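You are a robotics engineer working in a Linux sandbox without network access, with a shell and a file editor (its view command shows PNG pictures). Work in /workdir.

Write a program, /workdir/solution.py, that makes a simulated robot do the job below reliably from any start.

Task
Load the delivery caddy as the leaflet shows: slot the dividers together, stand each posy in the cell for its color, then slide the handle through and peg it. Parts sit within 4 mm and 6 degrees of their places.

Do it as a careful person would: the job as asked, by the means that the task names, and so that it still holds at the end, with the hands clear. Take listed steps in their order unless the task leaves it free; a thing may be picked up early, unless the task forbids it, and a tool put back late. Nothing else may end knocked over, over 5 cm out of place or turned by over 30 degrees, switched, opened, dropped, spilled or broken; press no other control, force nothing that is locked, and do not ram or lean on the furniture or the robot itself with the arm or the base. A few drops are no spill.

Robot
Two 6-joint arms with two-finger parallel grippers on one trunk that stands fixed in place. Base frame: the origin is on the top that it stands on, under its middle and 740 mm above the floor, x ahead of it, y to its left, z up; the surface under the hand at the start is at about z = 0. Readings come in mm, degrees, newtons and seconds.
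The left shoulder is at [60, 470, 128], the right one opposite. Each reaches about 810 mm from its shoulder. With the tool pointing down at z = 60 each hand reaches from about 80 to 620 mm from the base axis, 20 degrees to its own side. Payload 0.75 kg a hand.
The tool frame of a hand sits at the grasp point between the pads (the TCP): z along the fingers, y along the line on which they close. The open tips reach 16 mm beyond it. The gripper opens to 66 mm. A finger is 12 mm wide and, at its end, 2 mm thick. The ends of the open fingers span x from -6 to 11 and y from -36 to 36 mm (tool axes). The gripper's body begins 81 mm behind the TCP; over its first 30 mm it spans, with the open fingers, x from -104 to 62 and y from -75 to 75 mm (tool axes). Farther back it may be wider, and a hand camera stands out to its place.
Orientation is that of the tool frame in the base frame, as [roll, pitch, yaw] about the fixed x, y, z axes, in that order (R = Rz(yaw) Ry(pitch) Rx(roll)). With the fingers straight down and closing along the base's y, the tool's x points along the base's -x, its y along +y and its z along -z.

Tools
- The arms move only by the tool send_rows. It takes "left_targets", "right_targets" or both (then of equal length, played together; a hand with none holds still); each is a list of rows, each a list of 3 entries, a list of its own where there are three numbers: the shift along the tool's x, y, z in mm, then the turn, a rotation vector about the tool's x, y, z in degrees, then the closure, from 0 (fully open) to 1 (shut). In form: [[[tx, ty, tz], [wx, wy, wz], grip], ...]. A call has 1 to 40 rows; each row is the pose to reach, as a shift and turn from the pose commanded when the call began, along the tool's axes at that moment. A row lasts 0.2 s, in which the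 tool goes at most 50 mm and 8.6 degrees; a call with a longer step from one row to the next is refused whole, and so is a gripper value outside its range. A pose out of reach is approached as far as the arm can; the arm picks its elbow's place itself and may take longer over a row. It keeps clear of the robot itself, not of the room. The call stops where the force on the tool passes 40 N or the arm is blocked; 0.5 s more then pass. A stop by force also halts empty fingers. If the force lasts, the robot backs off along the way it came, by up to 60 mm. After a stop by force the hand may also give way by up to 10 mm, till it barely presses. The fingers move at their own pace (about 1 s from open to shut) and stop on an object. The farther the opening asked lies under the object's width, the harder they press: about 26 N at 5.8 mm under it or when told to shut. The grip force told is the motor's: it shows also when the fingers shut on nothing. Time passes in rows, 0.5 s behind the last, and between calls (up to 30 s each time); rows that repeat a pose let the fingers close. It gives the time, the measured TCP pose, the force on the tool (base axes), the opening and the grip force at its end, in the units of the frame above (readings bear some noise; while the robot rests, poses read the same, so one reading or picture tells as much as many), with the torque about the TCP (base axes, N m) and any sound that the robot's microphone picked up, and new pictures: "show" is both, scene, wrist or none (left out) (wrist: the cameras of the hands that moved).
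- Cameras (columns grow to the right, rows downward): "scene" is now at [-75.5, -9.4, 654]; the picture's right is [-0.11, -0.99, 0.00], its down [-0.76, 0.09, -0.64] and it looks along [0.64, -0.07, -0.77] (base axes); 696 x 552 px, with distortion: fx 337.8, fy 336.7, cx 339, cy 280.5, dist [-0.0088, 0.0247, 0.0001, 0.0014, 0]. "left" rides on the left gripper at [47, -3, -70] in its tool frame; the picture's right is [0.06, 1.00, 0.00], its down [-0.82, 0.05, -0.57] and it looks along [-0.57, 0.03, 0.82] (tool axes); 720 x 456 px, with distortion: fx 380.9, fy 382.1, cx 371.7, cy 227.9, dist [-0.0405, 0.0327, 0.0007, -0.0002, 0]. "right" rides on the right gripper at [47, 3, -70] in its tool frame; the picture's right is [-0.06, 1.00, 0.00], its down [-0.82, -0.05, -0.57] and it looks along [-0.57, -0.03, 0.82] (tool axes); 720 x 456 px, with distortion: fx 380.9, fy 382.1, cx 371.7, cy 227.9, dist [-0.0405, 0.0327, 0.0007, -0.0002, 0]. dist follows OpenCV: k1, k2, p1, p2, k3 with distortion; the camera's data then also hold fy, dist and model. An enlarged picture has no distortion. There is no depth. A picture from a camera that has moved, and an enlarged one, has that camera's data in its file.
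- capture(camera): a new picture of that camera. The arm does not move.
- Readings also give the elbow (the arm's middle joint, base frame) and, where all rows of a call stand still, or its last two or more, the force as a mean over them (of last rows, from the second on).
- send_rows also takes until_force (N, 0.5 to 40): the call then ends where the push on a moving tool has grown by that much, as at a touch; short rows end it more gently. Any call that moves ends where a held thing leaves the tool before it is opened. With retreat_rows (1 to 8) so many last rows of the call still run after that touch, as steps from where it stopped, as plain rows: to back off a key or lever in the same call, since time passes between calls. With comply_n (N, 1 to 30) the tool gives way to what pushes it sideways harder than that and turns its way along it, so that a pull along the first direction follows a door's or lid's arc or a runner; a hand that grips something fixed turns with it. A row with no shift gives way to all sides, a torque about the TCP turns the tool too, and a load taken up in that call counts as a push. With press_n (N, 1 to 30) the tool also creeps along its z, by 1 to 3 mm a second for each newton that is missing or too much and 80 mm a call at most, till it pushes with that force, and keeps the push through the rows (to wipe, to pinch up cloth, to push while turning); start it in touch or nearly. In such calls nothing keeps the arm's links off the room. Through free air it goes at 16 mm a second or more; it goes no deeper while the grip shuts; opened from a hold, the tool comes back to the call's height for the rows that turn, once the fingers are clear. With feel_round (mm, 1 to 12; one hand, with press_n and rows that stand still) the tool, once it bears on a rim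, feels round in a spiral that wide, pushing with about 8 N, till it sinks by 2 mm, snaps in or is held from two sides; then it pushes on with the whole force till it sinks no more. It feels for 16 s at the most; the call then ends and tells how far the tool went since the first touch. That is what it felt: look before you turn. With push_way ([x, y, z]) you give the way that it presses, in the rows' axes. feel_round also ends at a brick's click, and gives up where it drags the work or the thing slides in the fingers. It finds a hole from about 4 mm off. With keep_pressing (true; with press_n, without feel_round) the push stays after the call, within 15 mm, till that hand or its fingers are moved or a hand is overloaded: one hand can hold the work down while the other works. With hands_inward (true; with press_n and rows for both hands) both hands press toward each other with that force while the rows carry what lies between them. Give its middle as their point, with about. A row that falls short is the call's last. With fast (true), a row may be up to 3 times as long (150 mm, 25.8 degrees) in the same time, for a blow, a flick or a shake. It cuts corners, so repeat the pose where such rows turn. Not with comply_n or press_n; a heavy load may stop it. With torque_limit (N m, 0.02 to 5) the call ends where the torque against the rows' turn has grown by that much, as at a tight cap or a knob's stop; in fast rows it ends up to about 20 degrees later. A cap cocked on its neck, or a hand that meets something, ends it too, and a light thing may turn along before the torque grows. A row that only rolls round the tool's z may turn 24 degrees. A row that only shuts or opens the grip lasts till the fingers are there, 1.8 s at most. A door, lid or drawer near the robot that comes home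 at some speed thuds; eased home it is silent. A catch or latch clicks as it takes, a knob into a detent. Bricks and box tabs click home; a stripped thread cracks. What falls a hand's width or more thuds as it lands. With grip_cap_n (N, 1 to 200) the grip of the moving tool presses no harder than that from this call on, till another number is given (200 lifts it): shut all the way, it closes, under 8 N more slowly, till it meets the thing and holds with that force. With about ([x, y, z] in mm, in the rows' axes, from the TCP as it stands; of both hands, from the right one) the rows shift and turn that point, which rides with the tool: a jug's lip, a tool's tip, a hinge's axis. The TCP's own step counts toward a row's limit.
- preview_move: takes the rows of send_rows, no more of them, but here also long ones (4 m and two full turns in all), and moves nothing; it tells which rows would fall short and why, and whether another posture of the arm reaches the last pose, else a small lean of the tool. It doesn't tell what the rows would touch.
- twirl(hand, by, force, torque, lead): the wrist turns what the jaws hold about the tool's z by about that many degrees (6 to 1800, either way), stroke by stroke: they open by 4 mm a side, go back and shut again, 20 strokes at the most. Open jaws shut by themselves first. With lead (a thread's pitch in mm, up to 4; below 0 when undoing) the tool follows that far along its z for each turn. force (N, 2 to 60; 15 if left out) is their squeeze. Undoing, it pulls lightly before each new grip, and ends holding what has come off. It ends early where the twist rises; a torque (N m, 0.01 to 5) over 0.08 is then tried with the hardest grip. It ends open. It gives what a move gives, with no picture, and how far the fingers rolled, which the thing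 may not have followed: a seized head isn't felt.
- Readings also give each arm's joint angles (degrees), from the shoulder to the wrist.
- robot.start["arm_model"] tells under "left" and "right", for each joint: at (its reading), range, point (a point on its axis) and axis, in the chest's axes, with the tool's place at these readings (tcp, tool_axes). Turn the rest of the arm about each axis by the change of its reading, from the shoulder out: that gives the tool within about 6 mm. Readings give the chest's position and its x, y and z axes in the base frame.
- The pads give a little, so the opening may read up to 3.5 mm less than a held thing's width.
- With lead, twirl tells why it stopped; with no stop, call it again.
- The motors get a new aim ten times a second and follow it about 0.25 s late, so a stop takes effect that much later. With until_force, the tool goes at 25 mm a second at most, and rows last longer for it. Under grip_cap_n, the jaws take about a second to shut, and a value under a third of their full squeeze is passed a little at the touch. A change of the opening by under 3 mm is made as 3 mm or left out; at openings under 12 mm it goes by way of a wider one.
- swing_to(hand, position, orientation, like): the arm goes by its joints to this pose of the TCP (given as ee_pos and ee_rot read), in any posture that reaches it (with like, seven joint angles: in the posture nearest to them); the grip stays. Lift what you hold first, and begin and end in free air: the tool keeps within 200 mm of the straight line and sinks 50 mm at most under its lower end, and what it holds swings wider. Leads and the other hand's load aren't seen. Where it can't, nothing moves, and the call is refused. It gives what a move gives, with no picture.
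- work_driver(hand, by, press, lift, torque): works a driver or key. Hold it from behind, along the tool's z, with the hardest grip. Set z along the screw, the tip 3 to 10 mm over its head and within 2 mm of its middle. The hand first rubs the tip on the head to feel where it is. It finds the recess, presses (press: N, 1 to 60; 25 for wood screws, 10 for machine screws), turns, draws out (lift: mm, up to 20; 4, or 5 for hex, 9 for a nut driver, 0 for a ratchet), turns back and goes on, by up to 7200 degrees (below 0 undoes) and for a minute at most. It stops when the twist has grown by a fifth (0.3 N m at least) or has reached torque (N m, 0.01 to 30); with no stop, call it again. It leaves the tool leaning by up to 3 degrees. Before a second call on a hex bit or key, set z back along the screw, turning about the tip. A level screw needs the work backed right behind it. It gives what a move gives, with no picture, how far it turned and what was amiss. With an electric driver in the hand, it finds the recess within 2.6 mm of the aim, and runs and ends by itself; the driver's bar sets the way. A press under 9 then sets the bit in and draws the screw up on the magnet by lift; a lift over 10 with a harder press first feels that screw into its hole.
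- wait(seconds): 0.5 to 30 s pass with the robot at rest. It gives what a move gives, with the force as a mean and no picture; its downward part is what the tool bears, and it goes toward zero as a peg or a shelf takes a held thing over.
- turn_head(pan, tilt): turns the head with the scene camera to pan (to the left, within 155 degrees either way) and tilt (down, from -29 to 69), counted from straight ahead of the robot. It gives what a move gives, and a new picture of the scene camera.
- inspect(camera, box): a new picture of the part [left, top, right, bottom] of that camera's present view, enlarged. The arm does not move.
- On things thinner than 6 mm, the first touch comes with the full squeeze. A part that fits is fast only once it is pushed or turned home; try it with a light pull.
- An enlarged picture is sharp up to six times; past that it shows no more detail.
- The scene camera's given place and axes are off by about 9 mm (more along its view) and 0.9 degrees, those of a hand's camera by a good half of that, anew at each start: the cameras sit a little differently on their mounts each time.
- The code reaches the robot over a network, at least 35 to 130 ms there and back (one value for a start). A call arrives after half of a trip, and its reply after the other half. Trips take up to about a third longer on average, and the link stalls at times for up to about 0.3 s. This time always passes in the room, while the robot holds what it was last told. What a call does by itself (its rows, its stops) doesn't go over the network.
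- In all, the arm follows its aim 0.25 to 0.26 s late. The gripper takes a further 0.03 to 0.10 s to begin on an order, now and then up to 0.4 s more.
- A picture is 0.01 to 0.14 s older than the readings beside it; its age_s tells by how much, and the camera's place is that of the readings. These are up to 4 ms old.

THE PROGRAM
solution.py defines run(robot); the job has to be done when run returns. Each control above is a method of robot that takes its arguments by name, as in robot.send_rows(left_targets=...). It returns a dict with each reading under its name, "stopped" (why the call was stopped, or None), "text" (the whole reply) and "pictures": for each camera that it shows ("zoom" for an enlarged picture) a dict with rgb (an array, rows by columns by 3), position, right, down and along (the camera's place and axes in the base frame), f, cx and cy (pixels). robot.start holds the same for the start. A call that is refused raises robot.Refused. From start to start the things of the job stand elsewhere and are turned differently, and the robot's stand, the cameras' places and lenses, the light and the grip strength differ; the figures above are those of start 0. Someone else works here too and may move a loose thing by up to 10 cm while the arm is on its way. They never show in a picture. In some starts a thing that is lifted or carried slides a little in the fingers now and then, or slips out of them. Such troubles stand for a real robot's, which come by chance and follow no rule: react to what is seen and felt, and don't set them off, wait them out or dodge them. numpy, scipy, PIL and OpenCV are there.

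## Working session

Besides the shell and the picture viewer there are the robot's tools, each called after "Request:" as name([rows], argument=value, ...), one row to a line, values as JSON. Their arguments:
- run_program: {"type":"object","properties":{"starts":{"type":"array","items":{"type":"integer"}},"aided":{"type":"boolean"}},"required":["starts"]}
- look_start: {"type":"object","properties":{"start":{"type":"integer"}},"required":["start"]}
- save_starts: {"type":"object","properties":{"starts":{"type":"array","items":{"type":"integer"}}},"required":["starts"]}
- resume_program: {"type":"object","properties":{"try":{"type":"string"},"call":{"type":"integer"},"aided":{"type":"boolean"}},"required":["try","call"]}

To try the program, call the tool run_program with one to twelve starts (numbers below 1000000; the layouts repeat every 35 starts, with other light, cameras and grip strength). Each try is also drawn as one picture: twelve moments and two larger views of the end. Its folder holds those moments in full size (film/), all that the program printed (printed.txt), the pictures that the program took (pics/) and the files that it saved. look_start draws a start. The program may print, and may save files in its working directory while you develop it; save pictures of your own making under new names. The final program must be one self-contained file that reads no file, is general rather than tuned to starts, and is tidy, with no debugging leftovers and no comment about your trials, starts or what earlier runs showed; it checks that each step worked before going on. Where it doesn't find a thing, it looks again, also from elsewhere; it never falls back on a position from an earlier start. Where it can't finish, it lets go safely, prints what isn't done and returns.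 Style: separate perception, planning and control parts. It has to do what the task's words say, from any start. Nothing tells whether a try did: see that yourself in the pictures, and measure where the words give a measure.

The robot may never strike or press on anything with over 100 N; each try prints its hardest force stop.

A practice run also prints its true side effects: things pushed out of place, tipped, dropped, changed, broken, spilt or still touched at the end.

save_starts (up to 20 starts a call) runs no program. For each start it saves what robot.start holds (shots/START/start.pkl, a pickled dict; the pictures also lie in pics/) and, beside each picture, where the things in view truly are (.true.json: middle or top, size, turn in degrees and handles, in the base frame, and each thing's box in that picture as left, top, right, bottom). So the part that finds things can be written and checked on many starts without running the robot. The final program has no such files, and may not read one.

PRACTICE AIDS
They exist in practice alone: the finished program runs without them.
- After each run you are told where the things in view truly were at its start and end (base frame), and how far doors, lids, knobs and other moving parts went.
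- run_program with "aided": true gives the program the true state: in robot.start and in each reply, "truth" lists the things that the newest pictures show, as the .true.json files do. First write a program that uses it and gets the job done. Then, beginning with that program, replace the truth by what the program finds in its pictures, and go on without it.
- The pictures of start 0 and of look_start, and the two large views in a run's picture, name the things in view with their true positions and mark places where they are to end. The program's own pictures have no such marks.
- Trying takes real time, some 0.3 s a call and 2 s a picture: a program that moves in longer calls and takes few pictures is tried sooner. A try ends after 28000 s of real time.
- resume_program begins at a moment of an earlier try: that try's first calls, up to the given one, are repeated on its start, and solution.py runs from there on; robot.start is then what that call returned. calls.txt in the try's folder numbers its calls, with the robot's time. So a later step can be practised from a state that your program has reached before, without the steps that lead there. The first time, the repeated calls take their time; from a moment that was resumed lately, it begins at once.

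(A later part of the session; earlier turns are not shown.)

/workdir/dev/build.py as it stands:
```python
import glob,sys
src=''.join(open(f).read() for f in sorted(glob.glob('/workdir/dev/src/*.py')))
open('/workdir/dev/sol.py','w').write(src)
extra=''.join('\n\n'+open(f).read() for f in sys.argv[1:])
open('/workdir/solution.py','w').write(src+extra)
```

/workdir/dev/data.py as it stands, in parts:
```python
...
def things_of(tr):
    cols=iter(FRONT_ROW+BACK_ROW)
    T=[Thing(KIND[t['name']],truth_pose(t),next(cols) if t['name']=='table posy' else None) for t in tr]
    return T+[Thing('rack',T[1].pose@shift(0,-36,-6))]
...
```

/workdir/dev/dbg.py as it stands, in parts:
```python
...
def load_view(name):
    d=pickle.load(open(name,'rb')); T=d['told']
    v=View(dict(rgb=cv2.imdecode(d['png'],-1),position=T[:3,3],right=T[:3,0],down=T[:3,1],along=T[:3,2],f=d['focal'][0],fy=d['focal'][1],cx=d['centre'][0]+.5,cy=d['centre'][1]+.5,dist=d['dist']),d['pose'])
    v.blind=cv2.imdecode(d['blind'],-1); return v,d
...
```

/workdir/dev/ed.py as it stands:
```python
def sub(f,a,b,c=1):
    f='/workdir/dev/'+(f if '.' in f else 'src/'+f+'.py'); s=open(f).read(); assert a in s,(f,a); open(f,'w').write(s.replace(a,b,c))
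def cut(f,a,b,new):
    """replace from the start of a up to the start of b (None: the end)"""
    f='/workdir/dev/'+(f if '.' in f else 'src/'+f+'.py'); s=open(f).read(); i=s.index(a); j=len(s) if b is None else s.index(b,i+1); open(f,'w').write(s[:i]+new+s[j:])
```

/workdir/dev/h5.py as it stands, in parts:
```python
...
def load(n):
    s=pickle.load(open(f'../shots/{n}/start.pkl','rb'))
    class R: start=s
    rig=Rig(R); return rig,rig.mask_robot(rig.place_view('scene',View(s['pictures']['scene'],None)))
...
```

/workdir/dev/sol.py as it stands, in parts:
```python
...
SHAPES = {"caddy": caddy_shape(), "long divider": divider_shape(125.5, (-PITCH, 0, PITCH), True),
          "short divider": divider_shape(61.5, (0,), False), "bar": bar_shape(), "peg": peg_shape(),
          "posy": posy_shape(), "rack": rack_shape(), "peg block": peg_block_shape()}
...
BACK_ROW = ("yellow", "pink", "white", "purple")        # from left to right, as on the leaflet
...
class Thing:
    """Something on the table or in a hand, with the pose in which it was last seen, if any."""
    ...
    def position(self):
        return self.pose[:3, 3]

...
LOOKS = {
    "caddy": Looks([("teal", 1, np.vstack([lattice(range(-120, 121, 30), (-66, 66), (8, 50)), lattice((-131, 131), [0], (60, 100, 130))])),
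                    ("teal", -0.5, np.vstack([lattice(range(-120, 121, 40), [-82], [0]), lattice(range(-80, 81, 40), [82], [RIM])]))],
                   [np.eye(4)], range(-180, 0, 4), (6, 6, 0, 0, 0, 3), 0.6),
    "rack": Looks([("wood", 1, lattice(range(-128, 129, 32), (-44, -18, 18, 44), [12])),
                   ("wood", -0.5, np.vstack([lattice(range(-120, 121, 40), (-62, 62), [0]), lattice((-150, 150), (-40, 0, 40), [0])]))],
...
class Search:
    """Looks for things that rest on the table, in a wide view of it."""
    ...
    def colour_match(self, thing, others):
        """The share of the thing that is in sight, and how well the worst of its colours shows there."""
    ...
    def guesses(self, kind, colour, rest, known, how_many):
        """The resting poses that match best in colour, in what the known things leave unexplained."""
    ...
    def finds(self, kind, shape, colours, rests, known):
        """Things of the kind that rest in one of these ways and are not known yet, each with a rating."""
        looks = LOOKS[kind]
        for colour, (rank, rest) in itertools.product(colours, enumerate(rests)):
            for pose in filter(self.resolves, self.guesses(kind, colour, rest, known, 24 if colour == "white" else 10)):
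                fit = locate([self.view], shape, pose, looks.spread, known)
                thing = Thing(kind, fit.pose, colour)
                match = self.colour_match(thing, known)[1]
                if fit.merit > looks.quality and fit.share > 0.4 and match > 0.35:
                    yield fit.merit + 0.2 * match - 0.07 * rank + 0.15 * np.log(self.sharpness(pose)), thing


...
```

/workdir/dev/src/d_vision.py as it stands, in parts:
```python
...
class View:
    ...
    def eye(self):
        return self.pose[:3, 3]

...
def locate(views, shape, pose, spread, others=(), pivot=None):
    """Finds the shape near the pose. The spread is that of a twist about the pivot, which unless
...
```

View /workdir/dev/m.png

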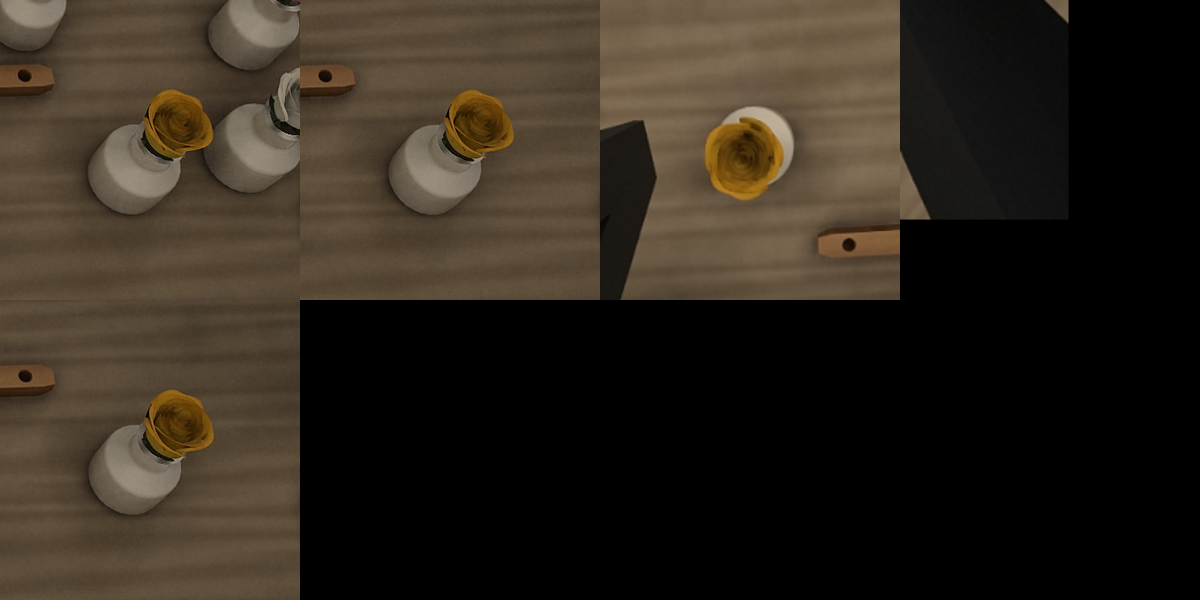

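```bash
cd /workdir/dev; sed -n '/^class Fit/,$p' src/d_vision.py; cat > u4.py <<'EOF'
from data import *
from multiprocessing import Pool
def one(f):
    v,d=load_view(f); n=int(f.split('start')[1].split('/')[0]); T=things_of(json.load(open(f'/workdir/shots/{n%35}/pics/000_scene.true.json'))['things'])
    c=locate([v],T[0].shape,T[0].pose,(12,12,0,0,0,2)); D=c.pose@inv(T[0].pose)
    for t in T: t.pose=D@t.pose
    s=Search(v); known=[t for t in T if t.kind!='posy']; out=[]
    for colour in set(BACK_ROW):
        for pose in filter(s.resolves,s.guesses('posy',colour,np.eye(4),known,24 if colour=='white' else 10)):
            fit=locate([v],SHAPES['posy'],pose,LOOKS['posy'].spread,known); th=Thing('posy',fit.pose,colour); m=s.colour_match(th,known)[1]
            ds=[(norm(t.position-th.position),i) for i,t in enumerate(T) if t.kind=='posy' and t.colour==colour]; da=min(norm(t.position-th.position) for t in T if t.kind=='posy')
            out.append((f.split('/')[3],colour,*min(ds),da,fit.merit,fit.quality,fit.share,m,th.position.round(),c.quality))
    return out
if __name__=='__main__':
    fs=sorted(glob.glob('/workdir/runs/*/pano.pkl')); fs=list({f.split('start')[1]:f for f in fs}.values()); print(len(fs))
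    with Pool(2) as p: R=sum(p.map(one,fs),[])
    pickle.dump(R,open('u4.pkl','wb'))
EOF
time OMP_NUM_THREADS=1 OPENBLAS_NUM_THREADS=1 python3 u4.py
```

```text
class Fit:
    """A pose found in pictures: the share of shown edge points that lie on edges, their number,
    the share of the outline in sight, and the information on a twist about the pivot."""

    def __init__(self, pose, quality=0.0, count=0, share=0.0, information=None):
        self.pose, self.quality, self.count, self.share, self.information = pose, quality, count, share, information

    @property
    def merit(self):
        return self.quality * self.count / (self.count + 10)

    def good(self, quality=0.6, count=30):
        return self.quality >= quality and self.count >= count


def likely_twists(outlines, spread, how_many=3):
    """A coarse-to-fine random search for the twists that bring the outlines onto edges."""
    random = np.random.default_rng(0)
    picks = [(o, slice(None, None, max(1, len(o.pixels) * len(outlines) // 220))) for o in outlines]
    motion = np.vstack([o.motion[pick] for o, pick in picks])
    effect = np.einsum("nij,nik->jk", motion, motion) / len(motion)
    step = 1.3 * np.sqrt(np.diag(effect) @ spread ** 2)
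    best = np.zeros((1, 6))
    for level in itertools.count():
        scatter = np.linalg.cholesky(inv(np.diag((1.3 * spread) ** -2.0) + (level > 0) * 2 * effect / step ** 2))
        tried = np.vstack([best, best[random.integers(len(best), size=1200)] + random.normal(size=(1200, 6)) @ scatter.T])
        tolerance = max(2.5, 0.6 * step)
        score = sum(o.view.edge_support(o.pixels[pick] + np.tensordot(tried, o.motion[pick], (1, 2)),
                                        o.normals[pick], tolerance).sum(1) for o, pick in picks) / len(motion)
        tried = tried[np.argsort(0.004 * ((tried / spread) ** 2).sum(1) - score)[:200]]
        best = []
        while len(tried) and len(best) < 6:
            best.append(tried[0])
            apart = tried - tried[0]
            tried = tried[((apart @ effect) * apart).sum(1) > max(3.0, 0.3 * step) ** 2]
        best = np.array(best)
        if step < 3.5:
            return best[:how_many]
        step *= 0.55


def refine(views, shape, pose, spread, pivot, others, offset, spans=(5, 4, 3, 2)):
    """Robust Gauss-Newton steps from the pose twisted by the offset."""
    carried, prior = inv(pivot) @ pose, np.diag(spread ** -2.0)
    for span in spans:
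        moved = pivot @ twist(offset)
        outlines = [o for o in (Outline(v, shape, moved @ carried, moved, others) for v in views) if len(o.pixels)]
        if not outlines:
            return Fit(pose)
        found = [o.view.nearest_edges(o.pixels, o.normals, span) for o in outlines]
        gap, strength = (np.concatenate(part) for part in zip(*found))
        slopes = np.vstack([np.einsum("ni,nij->nj", o.normals, o.motion) for o in outlines])
        change = np.zeros(6)
        for _ in range(5):
            weight = 0.3 * strength / (1 + ((gap - slopes @ change) / (0.35 * span)) ** 2) ** 2
            information = slopes.T @ (slopes * weight[:, None])
            change = np.linalg.solve(information + prior, slopes.T @ (weight * gap) - prior @ offset)
        offset = twist_of(twist(offset) @ twist(change))
    on_edge = (strength > 0) & (np.abs(gap - slopes @ change) < 1.3)
    return Fit(pivot @ twist(offset) @ carried, on_edge.mean(), int(on_edge.sum()),
               max(o.share for o in outlines), information + prior)


def locate(views, shape, pose, spread, others=(), pivot=None):
    """Finds the shape near the pose. The spread is that of a twist about the pivot, which unless
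    given has the world's axes and lies at the shape's origin."""
    spread = np.maximum(np.array(spread, float), 1e-3)
    pivot = shift(pose[:3, 3]) if pivot is None else pivot
    outlines = [o for o in (Outline(v, shape, pose, pivot, others) for v in views) if len(o.pixels) > 8]
    if not outlines:
        return Fit(pose)
    fits = [refine(views, shape, pose, spread, pivot, others, t) for t in likely_twists(outlines, spread)]

    def rating(fit):
        away = twist_of(inv(pivot) @ fit.pose @ inv(pose) @ pivot) / spread
        return fit.merit - 0.004 * away @ away
    return max(fits, key=rating)
89
real	4m11.886s
user	7m20.712s
sys	0m10.201s
```

```bash
cd /workdir/dev; cat > u5.py <<'EOF'
import pickle,numpy as np,collections
R=pickle.load(open('u4.pkl','rb'))
good={r[0] for r in R if r[-1]>0.7}; print(len(good))
R=[r for r in R if r[0] in good]
for col in ('white','yellow','pink','purple'):
    best={}
    for r in R:
        if r[1]==col and r[2]<12 and r[7]>0.4:
            k=(r[0],r[3]); best[k]=max(best.get(k,(0,0)),(round(r[5],2),round(r[8],2),round(r[7],2)))
    v=sorted((b,k) for k,b in best.items()); print(col,len(v),'true: merit pct',np.percentile([b[0] for b,k in v],[0,2,10,50]).round(2),'match pct',np.percentile([b[1] for b,k in v],[0,2,10,50]).round(2)); print('  worst',[(k[0][9:],tuple(map(float,b))) for b,k in v[:7]])
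    F=sorted([(round(float(r[5]),2),round(float(r[8]),2),r[0][9:],int(r[4])) for r in R if r[1]==col and r[4]>40 and r[7]>0.4 and r[8]>0.35])[::-1]
    print('  false',len(F),F[:8]); print('  false, match>0.6',[f for f in F if f[1]>0.6][:8])
EOF
python3 u5.py
```

```text
84
white 166 true: merit pct [0.66 0.69 0.76 0.84] match pct [0.55 0.71 0.77 0.9 ]
  worst [('356', (0.66, 0.93, 1.0)), ('106', (0.67, 0.94, 1.0)), ('426', (0.68, 0.91, 1.0)), ('276', (0.69, 0.79, 1.0)), ('216', (0.7, 0.82, 1.0)), ('241', (0.71, 0.84, 1.0)), ('66', (0.72, 0.72, 1.0))]
  false 1092 [(0.89, 0.91, '234', 49), (0.87, 0.91, '234', 49), (0.86, 0.9, '234', 49), (0.83, 0.9, '234', 49), (0.72, 0.48, '179', 194), (0.67, 0.49, '231', 132), (0.66, 0.43, '325', 149), (0.65, 0.79, '213', 53)]
  false, match>0.6 [(0.89, 0.91, '234', 49), (0.87, 0.91, '234', 49), (0.86, 0.9, '234', 49), (0.83, 0.9, '234', 49), (0.65, 0.79, '213', 53), (0.64, 0.63, '283', 290), (0.64, 0.61, '302', 133), (0.63, 0.77, '237', 71)]
yellow 166 true: merit pct [0.64 0.68 0.72 0.83] match pct [0.47 0.54 0.64 0.85]
  worst [('280', (0.64, 0.91, 1.0)), ('0', (0.66, 0.78, 1.0)), ('192', (0.66, 0.86, 1.0)), ('306', (0.68, 0.83, 1.0)), ('52', (0.68, 0.86, 1.0)), ('0', (0.69, 0.86, 1.0)), ('426', (0.71, 0.55, 1.0))]
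  false 3 [(0.86, 0.9, '234', 49), (0.77, 0.92, '234', 49), (0.72, 0.92, '234', 49)]
  false, match>0.6 [(0.86, 0.9, '234', 49), (0.77, 0.92, '234', 49), (0.72, 0.92, '234', 49)]
pink 166 true: merit pct [0.65 0.69 0.76 0.84] match pct [0.26 0.61 0.72 0.9 ]
  worst [('73', (0.65, 0.87, 1.0)), ('283', (0.66, 0.87, 1.0)), ('60', (0.68, 0.83, 1.0)), ('108', (0.68, 0.9, 1.0)), ('204', (0.71, 0.79, 1.0)), ('213', (0.71, 0.87, 1.0)), ('62', (0.72, 0.91, 1.0))]
  false 4 [(0.86, 0.91, '234', 48), (0.84, 0.91, '234', 48), (0.83, 0.91, '234', 47), (0.8, 0.9, '234', 47)]
  false, match>0.6 [(0.86, 0.91, '234', 48), (0.84, 0.91, '234', 48), (0.83, 0.91, '234', 47), (0.8, 0.9, '234', 47)]
purple 165 true: merit pct [0.65 0.68 0.77 0.84] match pct [0.08 0.55 0.73 0.92]
  worst [('216', (0.65, 0.92, 1.0)), ('213', (0.65, 0.94, 1.0)), ('37', (0.67, 0.7, 1.0)), ('248', (0.68, 0.87, 1.0)), ('73', (0.69, 0.8, 1.0)), ('108', (0.69, 0.83, 1.0)), ('58', (0.7, 0.83, 1.0))]
  false 3 [(0.86, 0.92, '234', 49), (0.85, 0.57, '234', 51), (0.84, 0.92, '234', 48)]
  false, match>0.6 [(0.86, 0.92, '234', 49), (0.84, 0.92, '234', 48)]
```

```bash
cd /workdir/dev; cat > _e.py <<'EOF'
from ed import *
sub('f_find','''                if fit.merit > looks.quality and fit.share > 0.4 and match > 0.35:
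''','''                leeway = 0.35 * max(0, match - 0.65) if colour else 0   # a rose's colour makes up for faint edges
                if fit.merit + leeway > looks.quality and fit.share > 0.4 and match > 0.35:
''')
EOF
python3 _e.py; python3 build.py dbg.py trace.py; cd ..; python3 -c "import solution"
```

```text
(no output)
```

Request:
run_program(starts=[425,1000,1001,1002,1003,1004,1005,1006,1007,1008,1009,1010], aided=true)

```text
start 425: the program ran to its end; ended at 963 s after 682 calls; force stops 0; side effects: none; picture: runs/030_start425/film.png
truly, at the start (base frame, mm): delivery caddy middle [320.0, 158.0, 87.0], turned -88.0 degrees; long divider middle [394.0, 468.0, 28.0], turned -5.0 degrees; short divider middle [315.0, 440.0, 28.0], turned -5.0 degrees; short divider middle [465.0, 425.0, 28.0], turned -5.0 degrees; short divider middle [387.0, 397.0, 28.0], turned -5.0 degrees; table posy middle [454.0, -192.0, 62.0], turned -5.0 degrees; table posy middle [129.0, -5.0, 62.0], turned -104.0 degrees; table posy middle [473.0, 157.0, 62.0], turned -98.0 degrees; table posy middle [87.0, 104.0, 62.0], turned 127.0 degrees; table posy middle [127.0, -203.0, 62.0], turned 143.0 degrees; table posy middle [374.0, -84.0, 62.0], turned 180.0 degrees; table posy middle [249.0, -191.0, 62.0], turned -157.0 degrees; table posy middle [449.0, 2.0, 62.0], turned 16.0 degrees; handle bar middle [199.0, 104.0, 9.0], turned -92.0 degrees; handle peg middle [178.0, 402.0, 8.0], turned 7.0 degrees; handle peg middle [151.0, 352.0, 8.0], turned 98.0 degrees
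truly, at the end (base frame, mm): delivery caddy middle [324.0, 151.0, 87.0], turned -87.0 degrees; long divider middle [323.0, 151.0, 32.0], turned -87.0 degrees; short divider middle [323.0, 151.0, 32.0], turned 3.0 degrees; short divider middle [321.0, 215.0, 32.0], turned 3.0 degrees; short divider middle [326.0, 87.0, 32.0], turned 3.0 degrees; table posy middle [288.0, 243.0, 72.0], turned 67.0 degrees; table posy middle [356.0, 121.0, 72.0], turned -102.0 degrees; table posy middle [295.0, 117.0, 72.0], turned -15.0 degrees; table posy middle [350.0, 246.0, 72.0], turned -151.0 degrees; table posy middle [297.0, 54.0, 72.0], turned -172.0 degrees; table posy middle [353.0, 185.0, 72.0], turned -138.0 degrees; table posy middle [290.0, 182.0, 72.0], turned 169.0 degrees; table posy middle [359.0, 59.0, 72.0], turned -22.0 degrees; handle bar middle [324.0, 150.0, 151.0], turned -87.0 degrees; handle peg middle [317.0, 295.0, 157.0], turned -8.0 degrees; handle peg middle [331.0, 5.0, 157.0], turned 106.0 degrees
2 setbacks; The caddy is loaded. done 682 279 1205 (0.9, 246)

start 1000: the program ran to its end; ended at 768 s after 554 calls; force stops 0; side effects: none; picture: runs/030_start1000/film.png
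truly, at the start (base frame, mm): delivery caddy middle [384.0, 67.0, 87.0], turned -95.0 degrees; long divider middle [400.0, 364.0, 28.0], turned -12.0 degrees; short divider middle [320.0, 344.0, 28.0], turned -12.0 degrees; short divider middle [467.0, 314.0, 28.0], turned -12.0 degrees; short divider middle [386.0, 294.0, 28.0], turned -12.0 degrees; table posy middle [103.0, -124.0, 62.0], turned 124.0 degrees; table posy middle [449.0, -315.0, 62.0], turned 6.0 degrees; table posy middle [299.0, -348.0, 62.0], turned 87.0 degrees; table posy middle [100.0, 7.0, 62.0], turned -42.0 degrees; table posy middle [299.0, -272.0, 62.0], turned -161.0 degrees; table posy middle [415.0, -231.0, 62.0], turned 103.0 degrees; table posy middle [33.0, -215.0, 62.0], turned 57.0 degrees; table posy middle [305.0, -176.0, 62.0], turned 36.0 degrees; handle bar middle [189.0, -49.0, 9.0], turned 84.0 degrees; handle peg middle [177.0, 179.0, 8.0], turned 169.0 degrees; handle peg middle [115.0, 185.0, 8.0], turned 80.0 degrees
truly, at the end (base frame, mm): delivery caddy middle [384.0, 67.0, 87.0], turned -95.0 degrees; long divider middle [383.0, 67.0, 32.0], turned -95.0 degrees; short divider middle [389.0, 130.0, 32.0], turned -5.0 degrees; short divider middle [384.0, 67.0, 32.0], turned -5.0 degrees; short divider middle [378.0, 4.0, 32.0], turned -5.0 degrees; table posy middle [418.0, 97.0, 72.0], turned 170.0 degrees; table posy middle [355.0, 102.0, 72.0], turned 51.0 degrees; table posy middle [351.0, 41.0, 72.0], turned 132.0 degrees; table posy middle [423.0, 159.0, 72.0], turned -129.0 degrees; table posy middle [344.0, -23.0, 72.0], turned -165.0 degrees; table posy middle [361.0, 167.0, 72.0], turned -171.0 degrees; table posy middle [412.0, 33.0, 72.0],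 turned 172.0 degrees; table posy middle [408.0, -30.0, 72.0], turned 22.0 degrees; handle bar middle [384.0, 68.0, 151.0], turned 85.0 degrees; handle peg middle [372.0, -76.0, 157.0], turned 162.0 degrees; handle peg middle [397.0, 212.0, 157.0], turned -20.0 degrees
1 setbacks; The caddy is loaded. done 554 235 1022 (0.9, 422)

start 1001: the program ran to its end; ended at 734 s after 530 calls; force stops 0; side effects: none; picture: runs/030_start1001/film.png
truly, at the start (base frame, mm): delivery caddy middle [322.0, 14.0, 87.0], turned -91.0 degrees; long divider middle [400.0, 331.0, 28.0], turned 0.0 degrees; short divider middle [325.0, 295.0, 28.0], turned 0.0 degrees; short divider middle [475.0, 295.0, 28.0], turned 0.0 degrees; short divider middle [400.0, 259.0, 28.0], turned 0.0 degrees; table posy middle [421.0, -189.0, 62.0], turned 8.0 degrees; table posy middle [329.0, -233.0, 62.0], turned 18.0 degrees; table posy middle [574.0, -241.0, 62.0], turned 61.0 degrees; table posy middle [84.0, -118.0, 62.0], turned 48.0 degrees; table posy middle [452.0, 56.0, 62.0], turned 35.0 degrees; table posy middle [294.0, -334.0, 62.0], turned 56.0 degrees; table posy middle [224.0, -200.0, 62.0], turned 162.0 degrees; table posy middle [616.0, -338.0, 62.0], turned 81.0 degrees; handle bar middle [219.0, 36.0, 9.0], turned -89.0 degrees; handle peg middle [401.0, 399.0, 8.0], turned -15.0 degrees; handle peg middle [168.0, 20.0, 8.0], turned 1.0 degrees
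truly, at the end (base frame, mm): delivery caddy middle [322.0, 14.0, 87.0], turned -91.0 degrees; long divider middle [322.0, 14.0, 32.0], turned -91.0 degrees; short divider middle [321.0, -50.0, 32.0], turned -1.0 degrees; short divider middle [323.0, 78.0, 32.0], turned -1.0 degrees; short divider middle [323.0, 15.0, 32.0], turned -1.0 degrees; table posy middle [292.0, 109.0, 72.0], turned -75.0 degrees; table posy middle [291.0, 46.0, 72.0], turned 56.0 degrees; table posy middle [290.0, -16.0, 72.0], turned 70.0 degrees; table posy middle [288.0, -79.0, 72.0], turned 91.0 degrees; table posy middle [354.0, 107.0, 72.0], turned 45.0 degrees; table posy middle [353.0, 44.0, 72.0], turned 76.0 degrees; table posy middle [353.0, -17.0, 72.0], turned 161.0 degrees; table posy middle [351.0, -80.0, 72.0], turned 40.0 degrees; handle bar middle [322.0, 14.0, 151.0], turned -91.0 degrees; handle peg middle [319.0, -132.0, 157.0], turned 174.0 degrees; handle peg middle [324.0, 159.0, 157.0], turned -14.0 degrees
0 setbacks; The caddy is loaded. done 530 225 1005 (0.93, 513)

start 1002: the program ran to its end; ended at 841 s after 610 calls; force stops 0; side effects: none; picture: runs/030_start1002/film.png
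truly, at the start (base frame, mm): delivery caddy middle [327.0, 20.0, 87.0], turned -92.0 degrees; long divider middle [408.0, 364.0, 28.0], turned 11.0 degrees; short divider middle [342.0, 314.0, 28.0], turned 11.0 degrees; short divider middle [489.0, 343.0, 28.0], turned 11.0 degrees; short divider middle [422.0, 294.0, 28.0], turned 11.0 degrees; table posy middle [531.0, -347.0, 62.0], turned 166.0 degrees; table posy middle [300.0, -231.0, 62.0], turned -98.0 degrees; table posy middle [569.0, -242.0, 62.0], turned 37.0 degrees; table posy middle [213.0, -189.0, 62.0], turned -97.0 degrees; table posy middle [143.0, -95.0, 62.0], turned -172.0 degrees; table posy middle [470.0, 33.0, 62.0], turned -167.0 degrees; table posy middle [394.0, -192.0, 62.0], turned 67.0 degrees; table posy middle [354.0, -339.0, 62.0], turned -114.0 degrees; handle bar middle [214.0, 24.0, 9.0], turned -87.0 degrees; handle peg middle [255.0, 217.0, 8.0], turned 2.0 degrees; handle peg middle [457.0, 200.0, 8.0], turned 124.0 degrees
truly, at the end (base frame, mm): delivery caddy middle [328.0, 20.0, 87.0], turned -92.0 degrees; long divider middle [328.0, 20.0, 32.0], turned -92.0 degrees; short divider middle [325.0, -43.0, 32.0], turned -2.0 degrees; short divider middle [331.0, 83.0, 32.0], turned -2.0 degrees; short divider middle [329.0, 20.0, 32.0], turned -2.0 degrees; table posy middle [301.0, 115.0, 72.0], turned -106.0 degrees; table posy middle [359.0, -13.0, 72.0], turned 159.0 degrees; table posy middle [296.0, -10.0, 72.0], turned 54.0 degrees; table posy middle [294.0, -73.0, 72.0], turned -111.0 degrees; table posy middle [363.0, 113.0, 72.0], turned -136.0 degrees; table posy middle [361.0, 50.0, 72.0], turned -161.0 degrees; table posy middle [298.0, 53.0, 72.0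], turned 94.0 degrees; table posy middle [355.0, -75.0, 72.0], turned -148.0 degrees; handle bar middle [327.0, 18.0, 151.0], turned -92.0 degrees; handle peg middle [333.0, 164.0, 157.0], turned 13.0 degrees; handle peg middle [321.0, -127.0, 157.0], turned 161.0 degrees
0 setbacks; The caddy is loaded. done 610 238 1116 (0.9, 551)

start 1003: the program ran to its end; ended at 745 s after 528 calls; force stops 0; side effects: none; picture: runs/030_start1003/film.png
truly, at the start (base frame, mm): delivery caddy middle [333.0, 80.0, 87.0], turned -96.0 degrees; long divider middle [384.0, 420.0, 28.0], turned 2.0 degrees; short divider middle [310.0, 381.0, 28.0], turned 2.0 degrees; short divider middle [460.0, 387.0, 28.0], turned 2.0 degrees; short divider middle [387.0, 348.0, 28.0], turned 2.0 degrees; table posy middle [129.0, -39.0, 62.0], turned -17.0 degrees; table posy middle [316.0, -186.0, 62.0], turned 125.0 degrees; table posy middle [399.0, -232.0, 62.0], turned 3.0 degrees; table posy middle [478.0, -77.0, 62.0], turned -167.0 degrees; table posy middle [224.0, -197.0, 62.0], turned -64.0 degrees; table posy middle [509.0, -220.0, 62.0], turned -57.0 degrees; table posy middle [399.0, -147.0, 62.0], turned 89.0 degrees; table posy middle [75.0, -218.0, 62.0], turned 30.0 degrees; handle bar middle [201.0, 76.0, 9.0], turned -89.0 degrees; handle peg middle [137.0, 51.0, 8.0], turned 123.0 degrees; handle peg middle [145.0, 100.0, 8.0], turned -40.0 degrees
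truly, at the end (base frame, mm): delivery caddy middle [333.0, 80.0, 87.0], turned -96.0 degrees; long divider middle [333.0, 80.0, 32.0], turned 84.0 degrees; short divider middle [334.0, 80.0, 32.0], turned -6.0 degrees; short divider middle [341.0, 143.0, 32.0], turned -6.0 degrees; short divider middle [326.0, 17.0, 32.0], turned -6.0 degrees; table posy middle [368.0, 109.0, 72.0], turned -32.0 degrees; table posy middle [362.0, 45.0, 72.0], turned 150.0 degrees; table posy middle [299.0, 52.0, 72.0], turned 17.0 degrees; table posy middle [292.0, -11.0, 72.0], turned 169.0 degrees; table posy middle [373.0, 172.0, 72.0], turned 36.0 degrees; table posy middle [312.0, 177.0, 72.0], turned 46.0 degrees; table posy middle [305.0, 116.0, 72.0], turned 112.0 degrees; table posy middle [354.0, -17.0, 72.0], turned 24.0 degrees; handle bar middle [333.0, 79.0, 151.0], turned -96.0 degrees; handle peg middle [316.0, -65.0, 157.0], turned -179.0 degrees; handle peg middle [349.0, 223.0, 157.0], turned -5.0 degrees
0 setbacks; The caddy is loaded. done 528 219 991 (0.96, 355)

start 1004: the program ran to its end; ended at 775 s after 562 calls; force stops 0; side effects: none; picture: runs/030_start1004/film.png
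truly, at the start (base frame, mm): delivery caddy middle [334.0, 1.0, 87.0], turned -110.0 degrees; long divider middle [370.0, 303.0, 28.0], turned -7.0 degrees; short divider middle [291.0, 276.0, 28.0], turned -7.0 degrees; short divider middle [440.0, 258.0, 28.0], turned -7.0 degrees; short divider middle [361.0, 231.0, 28.0], turned -7.0 degrees; table posy middle [536.0, -314.0, 62.0], turned -17.0 degrees; table posy middle [31.0, -259.0, 62.0], turned 107.0 degrees; table posy middle [268.0, -291.0, 62.0], turned 1.0 degrees; table posy middle [158.0, -249.0, 62.0], turned 32.0 degrees; table posy middle [256.0, -386.0, 62.0], turned 4.0 degrees; table posy middle [412.0, -336.0, 62.0], turned 27.0 degrees; table posy middle [391.0, -234.0, 62.0], turned 16.0 degrees; table posy middle [107.0, -26.0, 62.0], turned 36.0 degrees; handle bar middle [175.0, 1.0, 9.0], turned -88.0 degrees; handle peg middle [88.0, 128.0, 8.0], turned -126.0 degrees; handle peg middle [275.0, 351.0, 8.0], turned 146.0 degrees
truly, at the end (base frame, mm): delivery caddy middle [336.0, 0.0, 87.0], turned -110.0 degrees; long divider middle [336.0, 0.0, 32.0], turned 69.0 degrees; short divider middle [313.0, -59.0, 32.0], turned -21.0 degrees; short divider middle [358.0, 60.0, 32.0], turned -20.0 degrees; short divider middle [335.0, 1.0, 32.0], turned -20.0 degrees; table posy middle [340.0, 100.0, 72.0], turned 42.0 degrees; table posy middle [318.0, 41.0, 72.0], turned -124.0 degrees; table posy middle [295.0, -18.0, 72.0], turned 10.0 degrees; table posy middle [401.0, 77.0, 72.0], turned 91.0 degrees; table posy middle [274.0, -78.0, 72.0], turned -138.0 degrees; table posy middle [377.0, 20.0, 72.0], turned 56.0 degrees; table posy middle [354.0, -39.0, 72.0], turned 15.0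 degrees; table posy middle [332.0, -100.0, 72.0], turned 66.0 degrees; handle bar middle [335.0, -1.0, 151.0], turned -111.0 degrees; handle peg middle [386.0, 136.0, 157.0], turned 174.0 degrees; handle peg middle [283.0, -137.0, 157.0], turned 145.0 degrees
0 setbacks; The caddy is loaded. done 562 225 1040 (0.9, 466)

start 1005: the program ran to its end; ended at 730 s after 554 calls; force stops 0; side effects: none; picture: runs/030_start1005/film.png
truly, at the start (base frame, mm): delivery caddy middle [336.0, 51.0, 87.0], turned -85.0 degrees; long divider middle [431.0, 373.0, 28.0], turned -14.0 degrees; short divider middle [350.0, 357.0, 28.0], turned -14.0 degrees; short divider middle [495.0, 320.0, 28.0], turned -14.0 degrees; short divider middle [413.0, 303.0, 28.0], turned -14.0 degrees; table posy middle [96.0, -272.0, 62.0], turned 27.0 degrees; table posy middle [312.0, -151.0, 62.0], turned -115.0 degrees; table posy middle [619.0, -297.0, 62.0], turned -30.0 degrees; table posy middle [213.0, -287.0, 62.0], turned -78.0 degrees; table posy middle [120.0, -171.0, 62.0], turned -50.0 degrees; table posy middle [454.0, -288.0, 62.0], turned -86.0 degrees; table posy middle [466.0, -197.0, 62.0], turned -9.0 degrees; table posy middle [334.0, -325.0, 62.0], turned -82.0 degrees; handle bar middle [220.0, 30.0, 9.0], turned -90.0 degrees; handle peg middle [176.0, 44.0, 8.0], turned 87.0 degrees; handle peg middle [86.0, 228.0, 8.0], turned 3.0 degrees
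truly, at the end (base frame, mm): delivery caddy middle [335.0, 52.0, 87.0], turned -86.0 degrees; long divider middle [335.0, 52.0, 32.0], turned -86.0 degrees; short divider middle [335.0, 51.0, 32.0], turned 4.0 degrees; short divider middle [330.0, 115.0, 32.0], turned 5.0 degrees; short divider middle [339.0, -12.0, 32.0], turned 4.0 degrees; table posy middle [295.0, 143.0, 72.0], turned 111.0 degrees; table posy middle [368.0, 24.0, 72.0], turned -110.0 degrees; table posy middle [372.0, -40.0, 72.0], turned -56.0 degrees; table posy middle [311.0, -45.0, 72.0], turned -84.0 degrees; table posy middle [357.0, 148.0, 72.0], turned -126.0 degrees; table posy middle [364.0, 85.0, 72.0], turned -41.0 degrees; table posy middle [301.0, 81.0, 72.0], turned 31.0 degrees; table posy middle [305.0, 18.0, 72.0], turned -48.0 degrees; handle bar middle [334.0, 50.0, 151.0], turned -85.0 degrees; handle peg middle [346.0, -94.0, 157.0], turned 177.0 degrees; handle peg middle [323.0, 196.0, 157.0], turned 7.0 degrees
0 setbacks; The caddy is loaded. done 554 225 1008 (0.92, 374)

start 1006: the program ran to its end; ended at 728 s after 531 calls; force stops 0; side effects: none; picture: runs/030_start1006/film.png
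truly, at the start (base frame, mm): delivery caddy middle [345.0, 30.0, 87.0], turned -90.0 degrees; long divider middle [388.0, 340.0, 28.0], turned 0.0 degrees; short divider middle [313.0, 305.0, 28.0], turned 0.0 degrees; short divider middle [463.0, 304.0, 28.0], turned 0.0 degrees; short divider middle [388.0, 268.0, 28.0], turned 0.0 degrees; table posy middle [451.0, -296.0, 62.0], turned 118.0 degrees; table posy middle [473.0, 14.0, 62.0], turned -104.0 degrees; table posy middle [262.0, -225.0, 62.0], turned 167.0 degrees; table posy middle [101.0, -211.0, 62.0], turned -92.0 degrees; table posy middle [348.0, -308.0, 62.0], turned -157.0 degrees; table posy middle [433.0, -213.0, 62.0], turned 179.0 degrees; table posy middle [470.0, -84.0, 62.0], turned -33.0 degrees; table posy middle [199.0, -350.0, 62.0], turned 14.0 degrees; handle bar middle [146.0, 29.0, 9.0], turned -116.0 degrees; handle peg middle [299.0, 398.0, 8.0], turned 24.0 degrees; handle peg middle [437.0, 399.0, 8.0], turned -58.0 degrees
truly, at the end (base frame, mm): delivery caddy middle [345.0, 30.0, 87.0], turned -90.0 degrees; long divider middle [345.0, 30.0, 32.0], turned -90.0 degrees; short divider middle [345.0, -34.0, 32.0], turned 0.0 degrees; short divider middle [345.0, 93.0, 32.0], turned 0.0 degrees; short divider middle [345.0, 29.0, 32.0], turned 0.0 degrees; table posy middle [315.0, 124.0, 72.0], turned -122.0 degrees; table posy middle [313.0, 62.0, 72.0], turned 15.0 degrees; table posy middle [376.0, -64.0, 72.0], turned 157.0 degrees; table posy middle [377.0, 124.0, 72.0], turned -153.0 degrees; table posy middle [313.0, -64.0, 72.0], turned -177.0 degrees; table posy middle [377.0, 61.0, 72.0], turned -131.0 degrees; table posy middle [376.0, -2.0, 72.0], turned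 -104.0 degrees; table posy middle [314.0, -1.0, 72.0], turned 63.0 degrees; handle bar middle [345.0, 29.0, 151.0], turned -90.0 degrees; handle peg middle [346.0, 175.0, 157.0], turned -7.0 degrees; handle peg middle [345.0, -116.0, 157.0], turned -165.0 degrees
0 setbacks; The caddy is loaded. done 531 228 1023 (0.91, 772)

start 1007: the program ran to its end; ended at 741 s after 543 calls; force stops 0; side effects: none; picture: runs/030_start1007/film.png
truly, at the start (base frame, mm): delivery caddy middle [345.0, 30.0, 87.0], turned -90.0 degrees; long divider middle [422.0, 355.0, 28.0], turned 0.0 degrees; short divider middle [347.0, 318.0, 28.0], turned 0.0 degrees; short divider middle [497.0, 319.0, 28.0], turned 0.0 degrees; short divider middle [422.0, 283.0, 28.0], turned 0.0 degrees; table posy middle [395.0, -199.0, 62.0], turned -70.0 degrees; table posy middle [290.0, -272.0, 62.0], turned 0.0 degrees; table posy middle [527.0, -421.0, 62.0], turned -177.0 degrees; table posy middle [127.0, -76.0, 62.0], turned 167.0 degrees; table posy middle [291.0, -186.0, 62.0], turned -26.0 degrees; table posy middle [178.0, -187.0, 62.0], turned 74.0 degrees; table posy middle [468.0, -108.0, 62.0], turned 153.0 degrees; table posy middle [191.0, -295.0, 62.0], turned 134.0 degrees; handle bar middle [235.0, 51.0, 9.0], turned -87.0 degrees; handle peg middle [296.0, 203.0, 8.0], turned -117.0 degrees; handle peg middle [150.0, 63.0, 8.0], turned 35.0 degrees
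truly, at the end (base frame, mm): delivery caddy middle [346.0, 30.0, 87.0], turned -90.0 degrees; long divider middle [346.0, 30.0, 32.0], turned -90.0 degrees; short divider middle [345.0, -34.0, 32.0], turned 0.0 degrees; short divider middle [347.0, 93.0, 32.0], turned 0.0 degrees; short divider middle [345.0, 30.0, 32.0], turned 0.0 degrees; table posy middle [315.0, 125.0, 72.0], turned -81.0 degrees; table posy middle [377.0, 0.0, 72.0], turned 20.0 degrees; table posy middle [314.0, 0.0, 72.0], turned -99.0 degrees; table posy middle [378.0, 124.0, 72.0], turned -174.0 degrees; table posy middle [314.0, -63.0, 72.0], turned -37.0 degrees; table posy middle [377.0, 61.0, 72.0], turned 104.0 degrees; table posy middle [315.0, 64.0, 72.0], turned 130.0 degrees; table posy middle [377.0, -64.0, 72.0], turned 122.0 degrees; handle bar middle [346.0, 29.0, 151.0], turned -91.0 degrees; handle peg middle [344.0, -115.0, 157.0], turned 164.0 degrees; handle peg middle [347.0, 175.0, 157.0], turned -1.0 degrees
0 setbacks; The caddy is loaded. done 543 225 1007 (0.9, 433)

start 1008: the program ran to its end; ended at 769 s after 546 calls; force stops 0; side effects: none; picture: runs/030_start1008/film.png
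truly, at the start (base frame, mm): delivery caddy middle [336.0, -19.0, 87.0], turned -89.0 degrees; long divider middle [400.0, 281.0, 28.0], turned 0.0 degrees; short divider middle [325.0, 245.0, 28.0], turned 0.0 degrees; short divider middle [475.0, 245.0, 28.0], turned 0.0 degrees; short divider middle [400.0, 209.0, 28.0], turned 0.0 degrees; table posy middle [406.0, -217.0, 62.0], turned -79.0 degrees; table posy middle [425.0, -367.0, 62.0], turned 167.0 degrees; table posy middle [570.0, -350.0, 62.0], turned -157.0 degrees; table posy middle [138.0, -138.0, 62.0], turned -53.0 degrees; table posy middle [334.0, -369.0, 62.0], turned 77.0 degrees; table posy middle [485.0, -260.0, 62.0], turned -90.0 degrees; table posy middle [463.0, -35.0, 62.0], turned -102.0 degrees; table posy middle [133.0, -291.0, 62.0], turned -84.0 degrees; handle bar middle [223.0, -70.0, 9.0], turned 95.0 degrees; handle peg middle [170.0, 150.0, 8.0], turned 47.0 degrees; handle peg middle [456.0, 341.0, 8.0], turned 45.0 degrees
truly, at the end (base frame, mm): delivery caddy middle [336.0, -18.0, 87.0], turned -89.0 degrees; long divider middle [336.0, -18.0, 32.0], turned -89.0 degrees; short divider middle [337.0, -82.0, 32.0], turned 1.0 degrees; short divider middle [335.0, 45.0, 32.0], turned 1.0 degrees; short divider middle [336.0, -18.0, 32.0], turned 1.0 degrees; table posy middle [368.0, 15.0, 72.0], turned -58.0 degrees; table posy middle [369.0, -50.0, 72.0], turned 168.0 degrees; table posy middle [306.0, -49.0, 72.0], turned -146.0 degrees; table posy middle [366.0, 76.0, 72.0], turned -59.0 degrees; table posy middle [307.0, -115.0, 72.0], turned 59.0 degrees; table posy middle [303.0, 75.0, 72.0], turned -39.0 degrees; table posy middle [303.0, 13.0, 72.0],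 turned 8.0 degrees; table posy middle [370.0, -112.0, 72.0], turned -124.0 degrees; handle bar middle [336.0, -19.0, 151.0], turned 91.0 degrees; handle peg middle [333.0, 126.0, 157.0], turned 0.0 degrees; handle peg middle [339.0, -164.0, 157.0], turned -162.0 degrees
0 setbacks; The caddy is loaded. done 546 225 1020 (0.91, 750)

start 1009: the program ran to its end; ended at 751 s after 544 calls; force stops 0; side effects: none; picture: runs/030_start1009/film.png
truly, at the start (base frame, mm): delivery caddy middle [367.0, 70.0, 87.0], turned 86.0 degrees; long divider middle [400.0, 331.0, 28.0], turned 0.0 degrees; short divider middle [325.0, 295.0, 28.0], turned 0.0 degrees; short divider middle [475.0, 295.0, 28.0], turned 0.0 degrees; short divider middle [400.0, 259.0, 28.0], turned 0.0 degrees; table posy middle [155.0, -174.0, 62.0], turned -166.0 degrees; table posy middle [289.0, -203.0, 62.0], turned -73.0 degrees; table posy middle [601.0, -300.0, 62.0], turned -37.0 degrees; table posy middle [203.0, -318.0, 62.0], turned 106.0 degrees; table posy middle [116.0, -56.0, 62.0], turned -8.0 degrees; table posy middle [380.0, -125.0, 62.0], turned -134.0 degrees; table posy middle [469.0, -307.0, 62.0], turned -170.0 degrees; table posy middle [397.0, -241.0, 62.0], turned 91.0 degrees; handle bar middle [204.0, 64.0, 9.0], turned -86.0 degrees; handle peg middle [116.0, 42.0, 8.0], turned -167.0 degrees; handle peg middle [332.0, 401.0, 8.0], turned 132.0 degrees
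truly, at the end (base frame, mm): delivery caddy middle [366.0, 71.0, 87.0], turned 86.0 degrees; long divider middle [366.0, 70.0, 32.0], turned 86.0 degrees; short divider middle [361.0, 7.0, 32.0], turned -4.0 degrees; short divider middle [367.0, 70.0, 32.0], turned -4.0 degrees; short divider middle [371.0, 134.0, 32.0], turned -4.0 degrees; table posy middle [400.0, 100.0, 72.0], turned -140.0 degrees; table posy middle [394.0, 37.0, 72.0], turned -69.0 degrees; table posy middle [334.0, 43.0, 72.0], turned -33.0 degrees; table posy middle [327.0, -21.0, 72.0], turned 112.0 degrees; table posy middle [405.0, 163.0, 72.0], turned -4.0 degrees; table posy middle [342.0, 167.0, 72.0], turned -159.0 degrees; table posy middle [338.0, 104.0, 72.0], turned -125.0 degrees; table posy middle [392.0, -27.0, 72.0], turned 176.0 degrees; handle bar middle [366.0, 70.0, 151.0], turned -94.0 degrees; handle peg middle [356.0, -74.0, 157.0], turned 176.0 degrees; handle peg middle [376.0, 216.0, 157.0], turned -4.0 degrees
0 setbacks; The caddy is loaded. done 544 225 981 (0.89, 983)

start 1010: the program ran to its end; ended at 773 s after 558 calls; force stops 0; side effects: none; picture: runs/030_start1010/film.png
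truly, at the start (base frame, mm): delivery caddy middle [376.0, 69.0, 87.0], turned -71.0 degrees; long divider middle [400.0, 331.0, 28.0], turned 0.0 degrees; short divider middle [325.0, 295.0, 28.0], turned 0.0 degrees; short divider middle [475.0, 295.0, 28.0], turned 0.0 degrees; short divider middle [400.0, 259.0, 28.0], turned 0.0 degrees; table posy middle [143.0, -330.0, 62.0], turned -123.0 degrees; table posy middle [160.0, -101.0, 62.0], turned 96.0 degrees; table posy middle [246.0, -356.0, 62.0], turned 88.0 degrees; table posy middle [210.0, -191.0, 62.0], turned 155.0 degrees; table posy middle [424.0, -201.0, 62.0], turned 60.0 degrees; table posy middle [551.0, -270.0, 62.0], turned 152.0 degrees; table posy middle [409.0, -285.0, 62.0], turned -67.0 degrees; table posy middle [310.0, -164.0, 62.0], turned 158.0 degrees; handle bar middle [228.0, 34.0, 9.0], turned -87.0 degrees; handle peg middle [186.0, 194.0, 8.0], turned 119.0 degrees; handle peg middle [479.0, 393.0, 8.0], turned -46.0 degrees
truly, at the end (base frame, mm): delivery caddy middle [376.0, 69.0, 87.0], turned -71.0 degrees; long divider middle [376.0, 68.0, 32.0], turned -71.0 degrees; short divider middle [396.0, 8.0, 32.0], turned 19.0 degrees; short divider middle [375.0, 69.0, 32.0], turned 19.0 degrees; short divider middle [356.0, 129.0, 32.0], turned 19.0 degrees; table posy middle [396.0, 108.0, 72.0], turned -55.0 degrees; table posy middle [415.0, 52.0, 72.0], turned 104.0 degrees; table posy middle [354.0, 30.0, 72.0], turned 146.0 degrees; table posy middle [374.0, 169.0, 72.0], turned 112.0 degrees; table posy middle [376.0, -31.0, 72.0], turned 48.0 degrees; table posy middle [315.0, 148.0, 72.0], turned -120.0 degrees; table posy middle [336.0, 87.0, 72.0], turned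 -19.0 degrees; table posy middle [436.0, -12.0, 72.0], turned 166.0 degrees; handle bar middle [376.0, 68.0, 151.0], turned -71.0 degrees; handle peg middle [421.0, -70.0, 157.0], turned -126.0 degrees; handle peg middle [329.0, 206.0, 157.0], turned 17.0 degrees
0 setbacks; The caddy is loaded. done 558 231 1035 (0.86, 686)
```

```bash
cd /workdir; for s in 425 1000; do echo "--- $s"; grep -B12 -A6 Setback runs/030_start$s/out.txt | cut -c1-150; done; grep -c WIGGLE runs/030*/out.txt runs/029*/out.txt | sed 's/runs.//;s/.out.txt//' | tr '\n' ' '; cat runs/030*/out.txt runs/029*/out.txt | grep WIGGLE | awk '{print $2,$3}' | sort | uniq -c
```

```text
--- 425
   find bar q0.93 n862 d [-0.6 -1.3  0.5  0.7 -0.6 -0.2]  o 85
   stage [-0.6 -0.4  0.6 -0.1  0.1 -0.1] F [-3.7, -2.4, -2.1] o 17.2
   stage [-0.3 -0.9 -0.7 -0.2  0.1  0.1] F [-4.1, -2.6, -1.0] o 17.2
   find bar q0.94 n814 d [-0.5 -0.1  0.1  0.  -0.   0. ]  o 86
   stage [ 0.2 -0.8 -0.1 -0.3  0.1  0. ] F [-3.5, -0.3, -3.1] o 17.2
   stage [-1.  -1.2  0.2 -0.6  0.2  0.2] F [-3.9, -2.8, -3.0] o 17.2
   stage [-2.6 -0.8 -0.3 -0.3  0.3 -0.1] F [-4.5, -3.6, -2.7] o 17.2
   find bar q0.95 n787 d [ 0.6  0.3  0.  -0.4  0.1 -0. ]  o 87
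   stage [-0.3 -0.3  0.9 -0.1  0.  -0.1] F [-2.6, -4.2, -2.4] o 17.2
   stage [-0.5  0.3 -0.4  0.2  0.1 -0.1] F [4.4, 6.4, 0.7] o 17.2
   WIGGLE bar 2.0 lag 8.6 call 533
   WIGGLE bar 3.5 lag 7.6 call 534
Setback: the bar does not go in.
   RECOVER False call 543
   update 4 lost [] moved []
== the handle t 775.6 real 1015 call 551
  plan bar [ 325. -181.  151.] 0.3 Insert right  (0.0s) call 551
   find caddy q0.96 n846 d [ 2.2  3.9  0.  -0.   0.   1.2]  o 88
   find bar q0.93 n874 d [ 0.6  0.5 -0.1  0.7 -0.1  0.7]  o 89
--
   stage [ 0.2 -0.1  0.2 -0.2  0.   0. ] F [0.4, 0.7, 2.7] o 14.5
   stage [-0.1  0.  -0.8 -0.1  0.  -0.1] F [0.3, 0.1, 2.6] o 14.5
   find peg q0.92 n197 d [ 0.3 -0.2 -0.1 -0.3  0.3  0.2]  o 98
   stage [-0.8 -0.4  0.4  0.3  0.2  0. ] F [-3.8, -0.4, -0.8] o 14.5
   stage [-0.4 -0.2 -0.2  0.1  0.4  0. ] F [-0.2, 0.4, 2.3] o 14.5
   find bar q0.94 n767 d [ 0.   0.8 -0.1 -0.  -0.1 -0. ]  o 99
   seat the handle True [-0.8  0.8 -0.8] mid [-0.8  0.8 -0.8] tilt 0.2
   find peg q0.89 n119 d [-0.  -0.5 -0.2 -0.1 -0.  -0. ]  o 100
   seat the left peg True [ 0.5  0.6 -0.3] mid [ 0.5  0.6 -0.3] tilt 0.1
== the right peg t 853.1 real 1105 call 618
  plan peg [157. 353.   8.] 4.6 Pick left lean 70 at -10 (5.9s) call 618
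   NOT FOUND peg [(0.13, 39), (0.27, 45)] call 621 o 101 
Setback: the peg is not where it was expected.
   RECOVER False call 621
   update 7 lost [] moved [('peg', [152.0, 264.0, 8.0])]
== the right peg t 866.2 real 1130 call 629
  plan peg [152. 264.   8.] 4.3 Pick left lean 100 at -11 (6.2s) call 629
   find peg q0.94 n251 d [ 0.3  0.4 -0.1  0.  -0.   0. ]  o 102
   find peg q0.93 n129 d [-0.  0. -0.  0. -0. -0.]  o 103
--- 1000
   seat the white posy of the back row True [-0.6  0.1 -0. ] mid [-0.4 -0.2 -0. ] tilt 0.3
   find pink posy q0.93 n216 d [ 0.   0.3  0.1  0.1 -0.   0. ]  o 66
   seat the pink posy of the front row True [-2.5  0.3  0.2] mid [-2.5  0.2  0.2] tilt 0.1
   find white posy q0.95 n184 d [-0.   0.2  0.   0.1  0.2 -0. ]  o 67
   seat the white posy of the front row True [-0.6 -0.2  0.1] mid [-0.6 -0.1  0.1] tilt 0.1
   find yellow posy q0.95 n227 d [-0.2  0.4  0.1  0.3  0.1 -0. ]  o 68
   seat the yellow posy of the front row True [-1.1 -0.7  0. ] mid [-1.  -0.7  0. ] tilt 0.1
   find purple posy q0.92 n194 d [ 0.1  0.6  0.3  0.1 -0.2 -0. ]  o 69
   seat the purple posy of the front row True [-2.2  0.9  0.1] mid [-2.2  1.1  0.1] tilt 0.2
== the handle t 575.7 real 770 call 424
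  plan bar [188. -54.   9.] 0.3 Pick left lean 15 at 158 (0.1s) call 424
   NOT FOUND bar [(0.25, 114), (0.41, 195)] call 427 o 70 
Setback: the bar is not where it was expected.
   RECOVER False call 427
   update 4 lost [] moved [('bar', [247.0, -64.0, 9.0])]
== the handle t 585.8 real 796 call 435
  plan bar [247. -64.   9.] 0.3 Pick right lean 15 at -158 (0.0s) call 435
   find bar q0.95 n440 d [-0.2  0.4  0.5 -0.1  0.1 -0.1]  o 71
   find bar q0.94 n59 d [-0.1  0.   0.2 -0.  -0.   0. ]  o 72
030_start1000:0 030_start1001:0 030_start1002:0 030_start1003:0 030_start1004:0 030_start1005:0 030_start1006:0 030_start1007:0 030_start1008:0 030_start1009:0 030_start1010:0 030_start425:2 029_start425:0 029_start429:0 029_start47:1 029_start49:0 029_start52:1 029_start55:0 029_start58:0 029_start60:0 029_start62:0 029_start64:0 029_start66:0 029_start69:0       1 bar 2.0
      1 bar 3.5
      2 short divider
```

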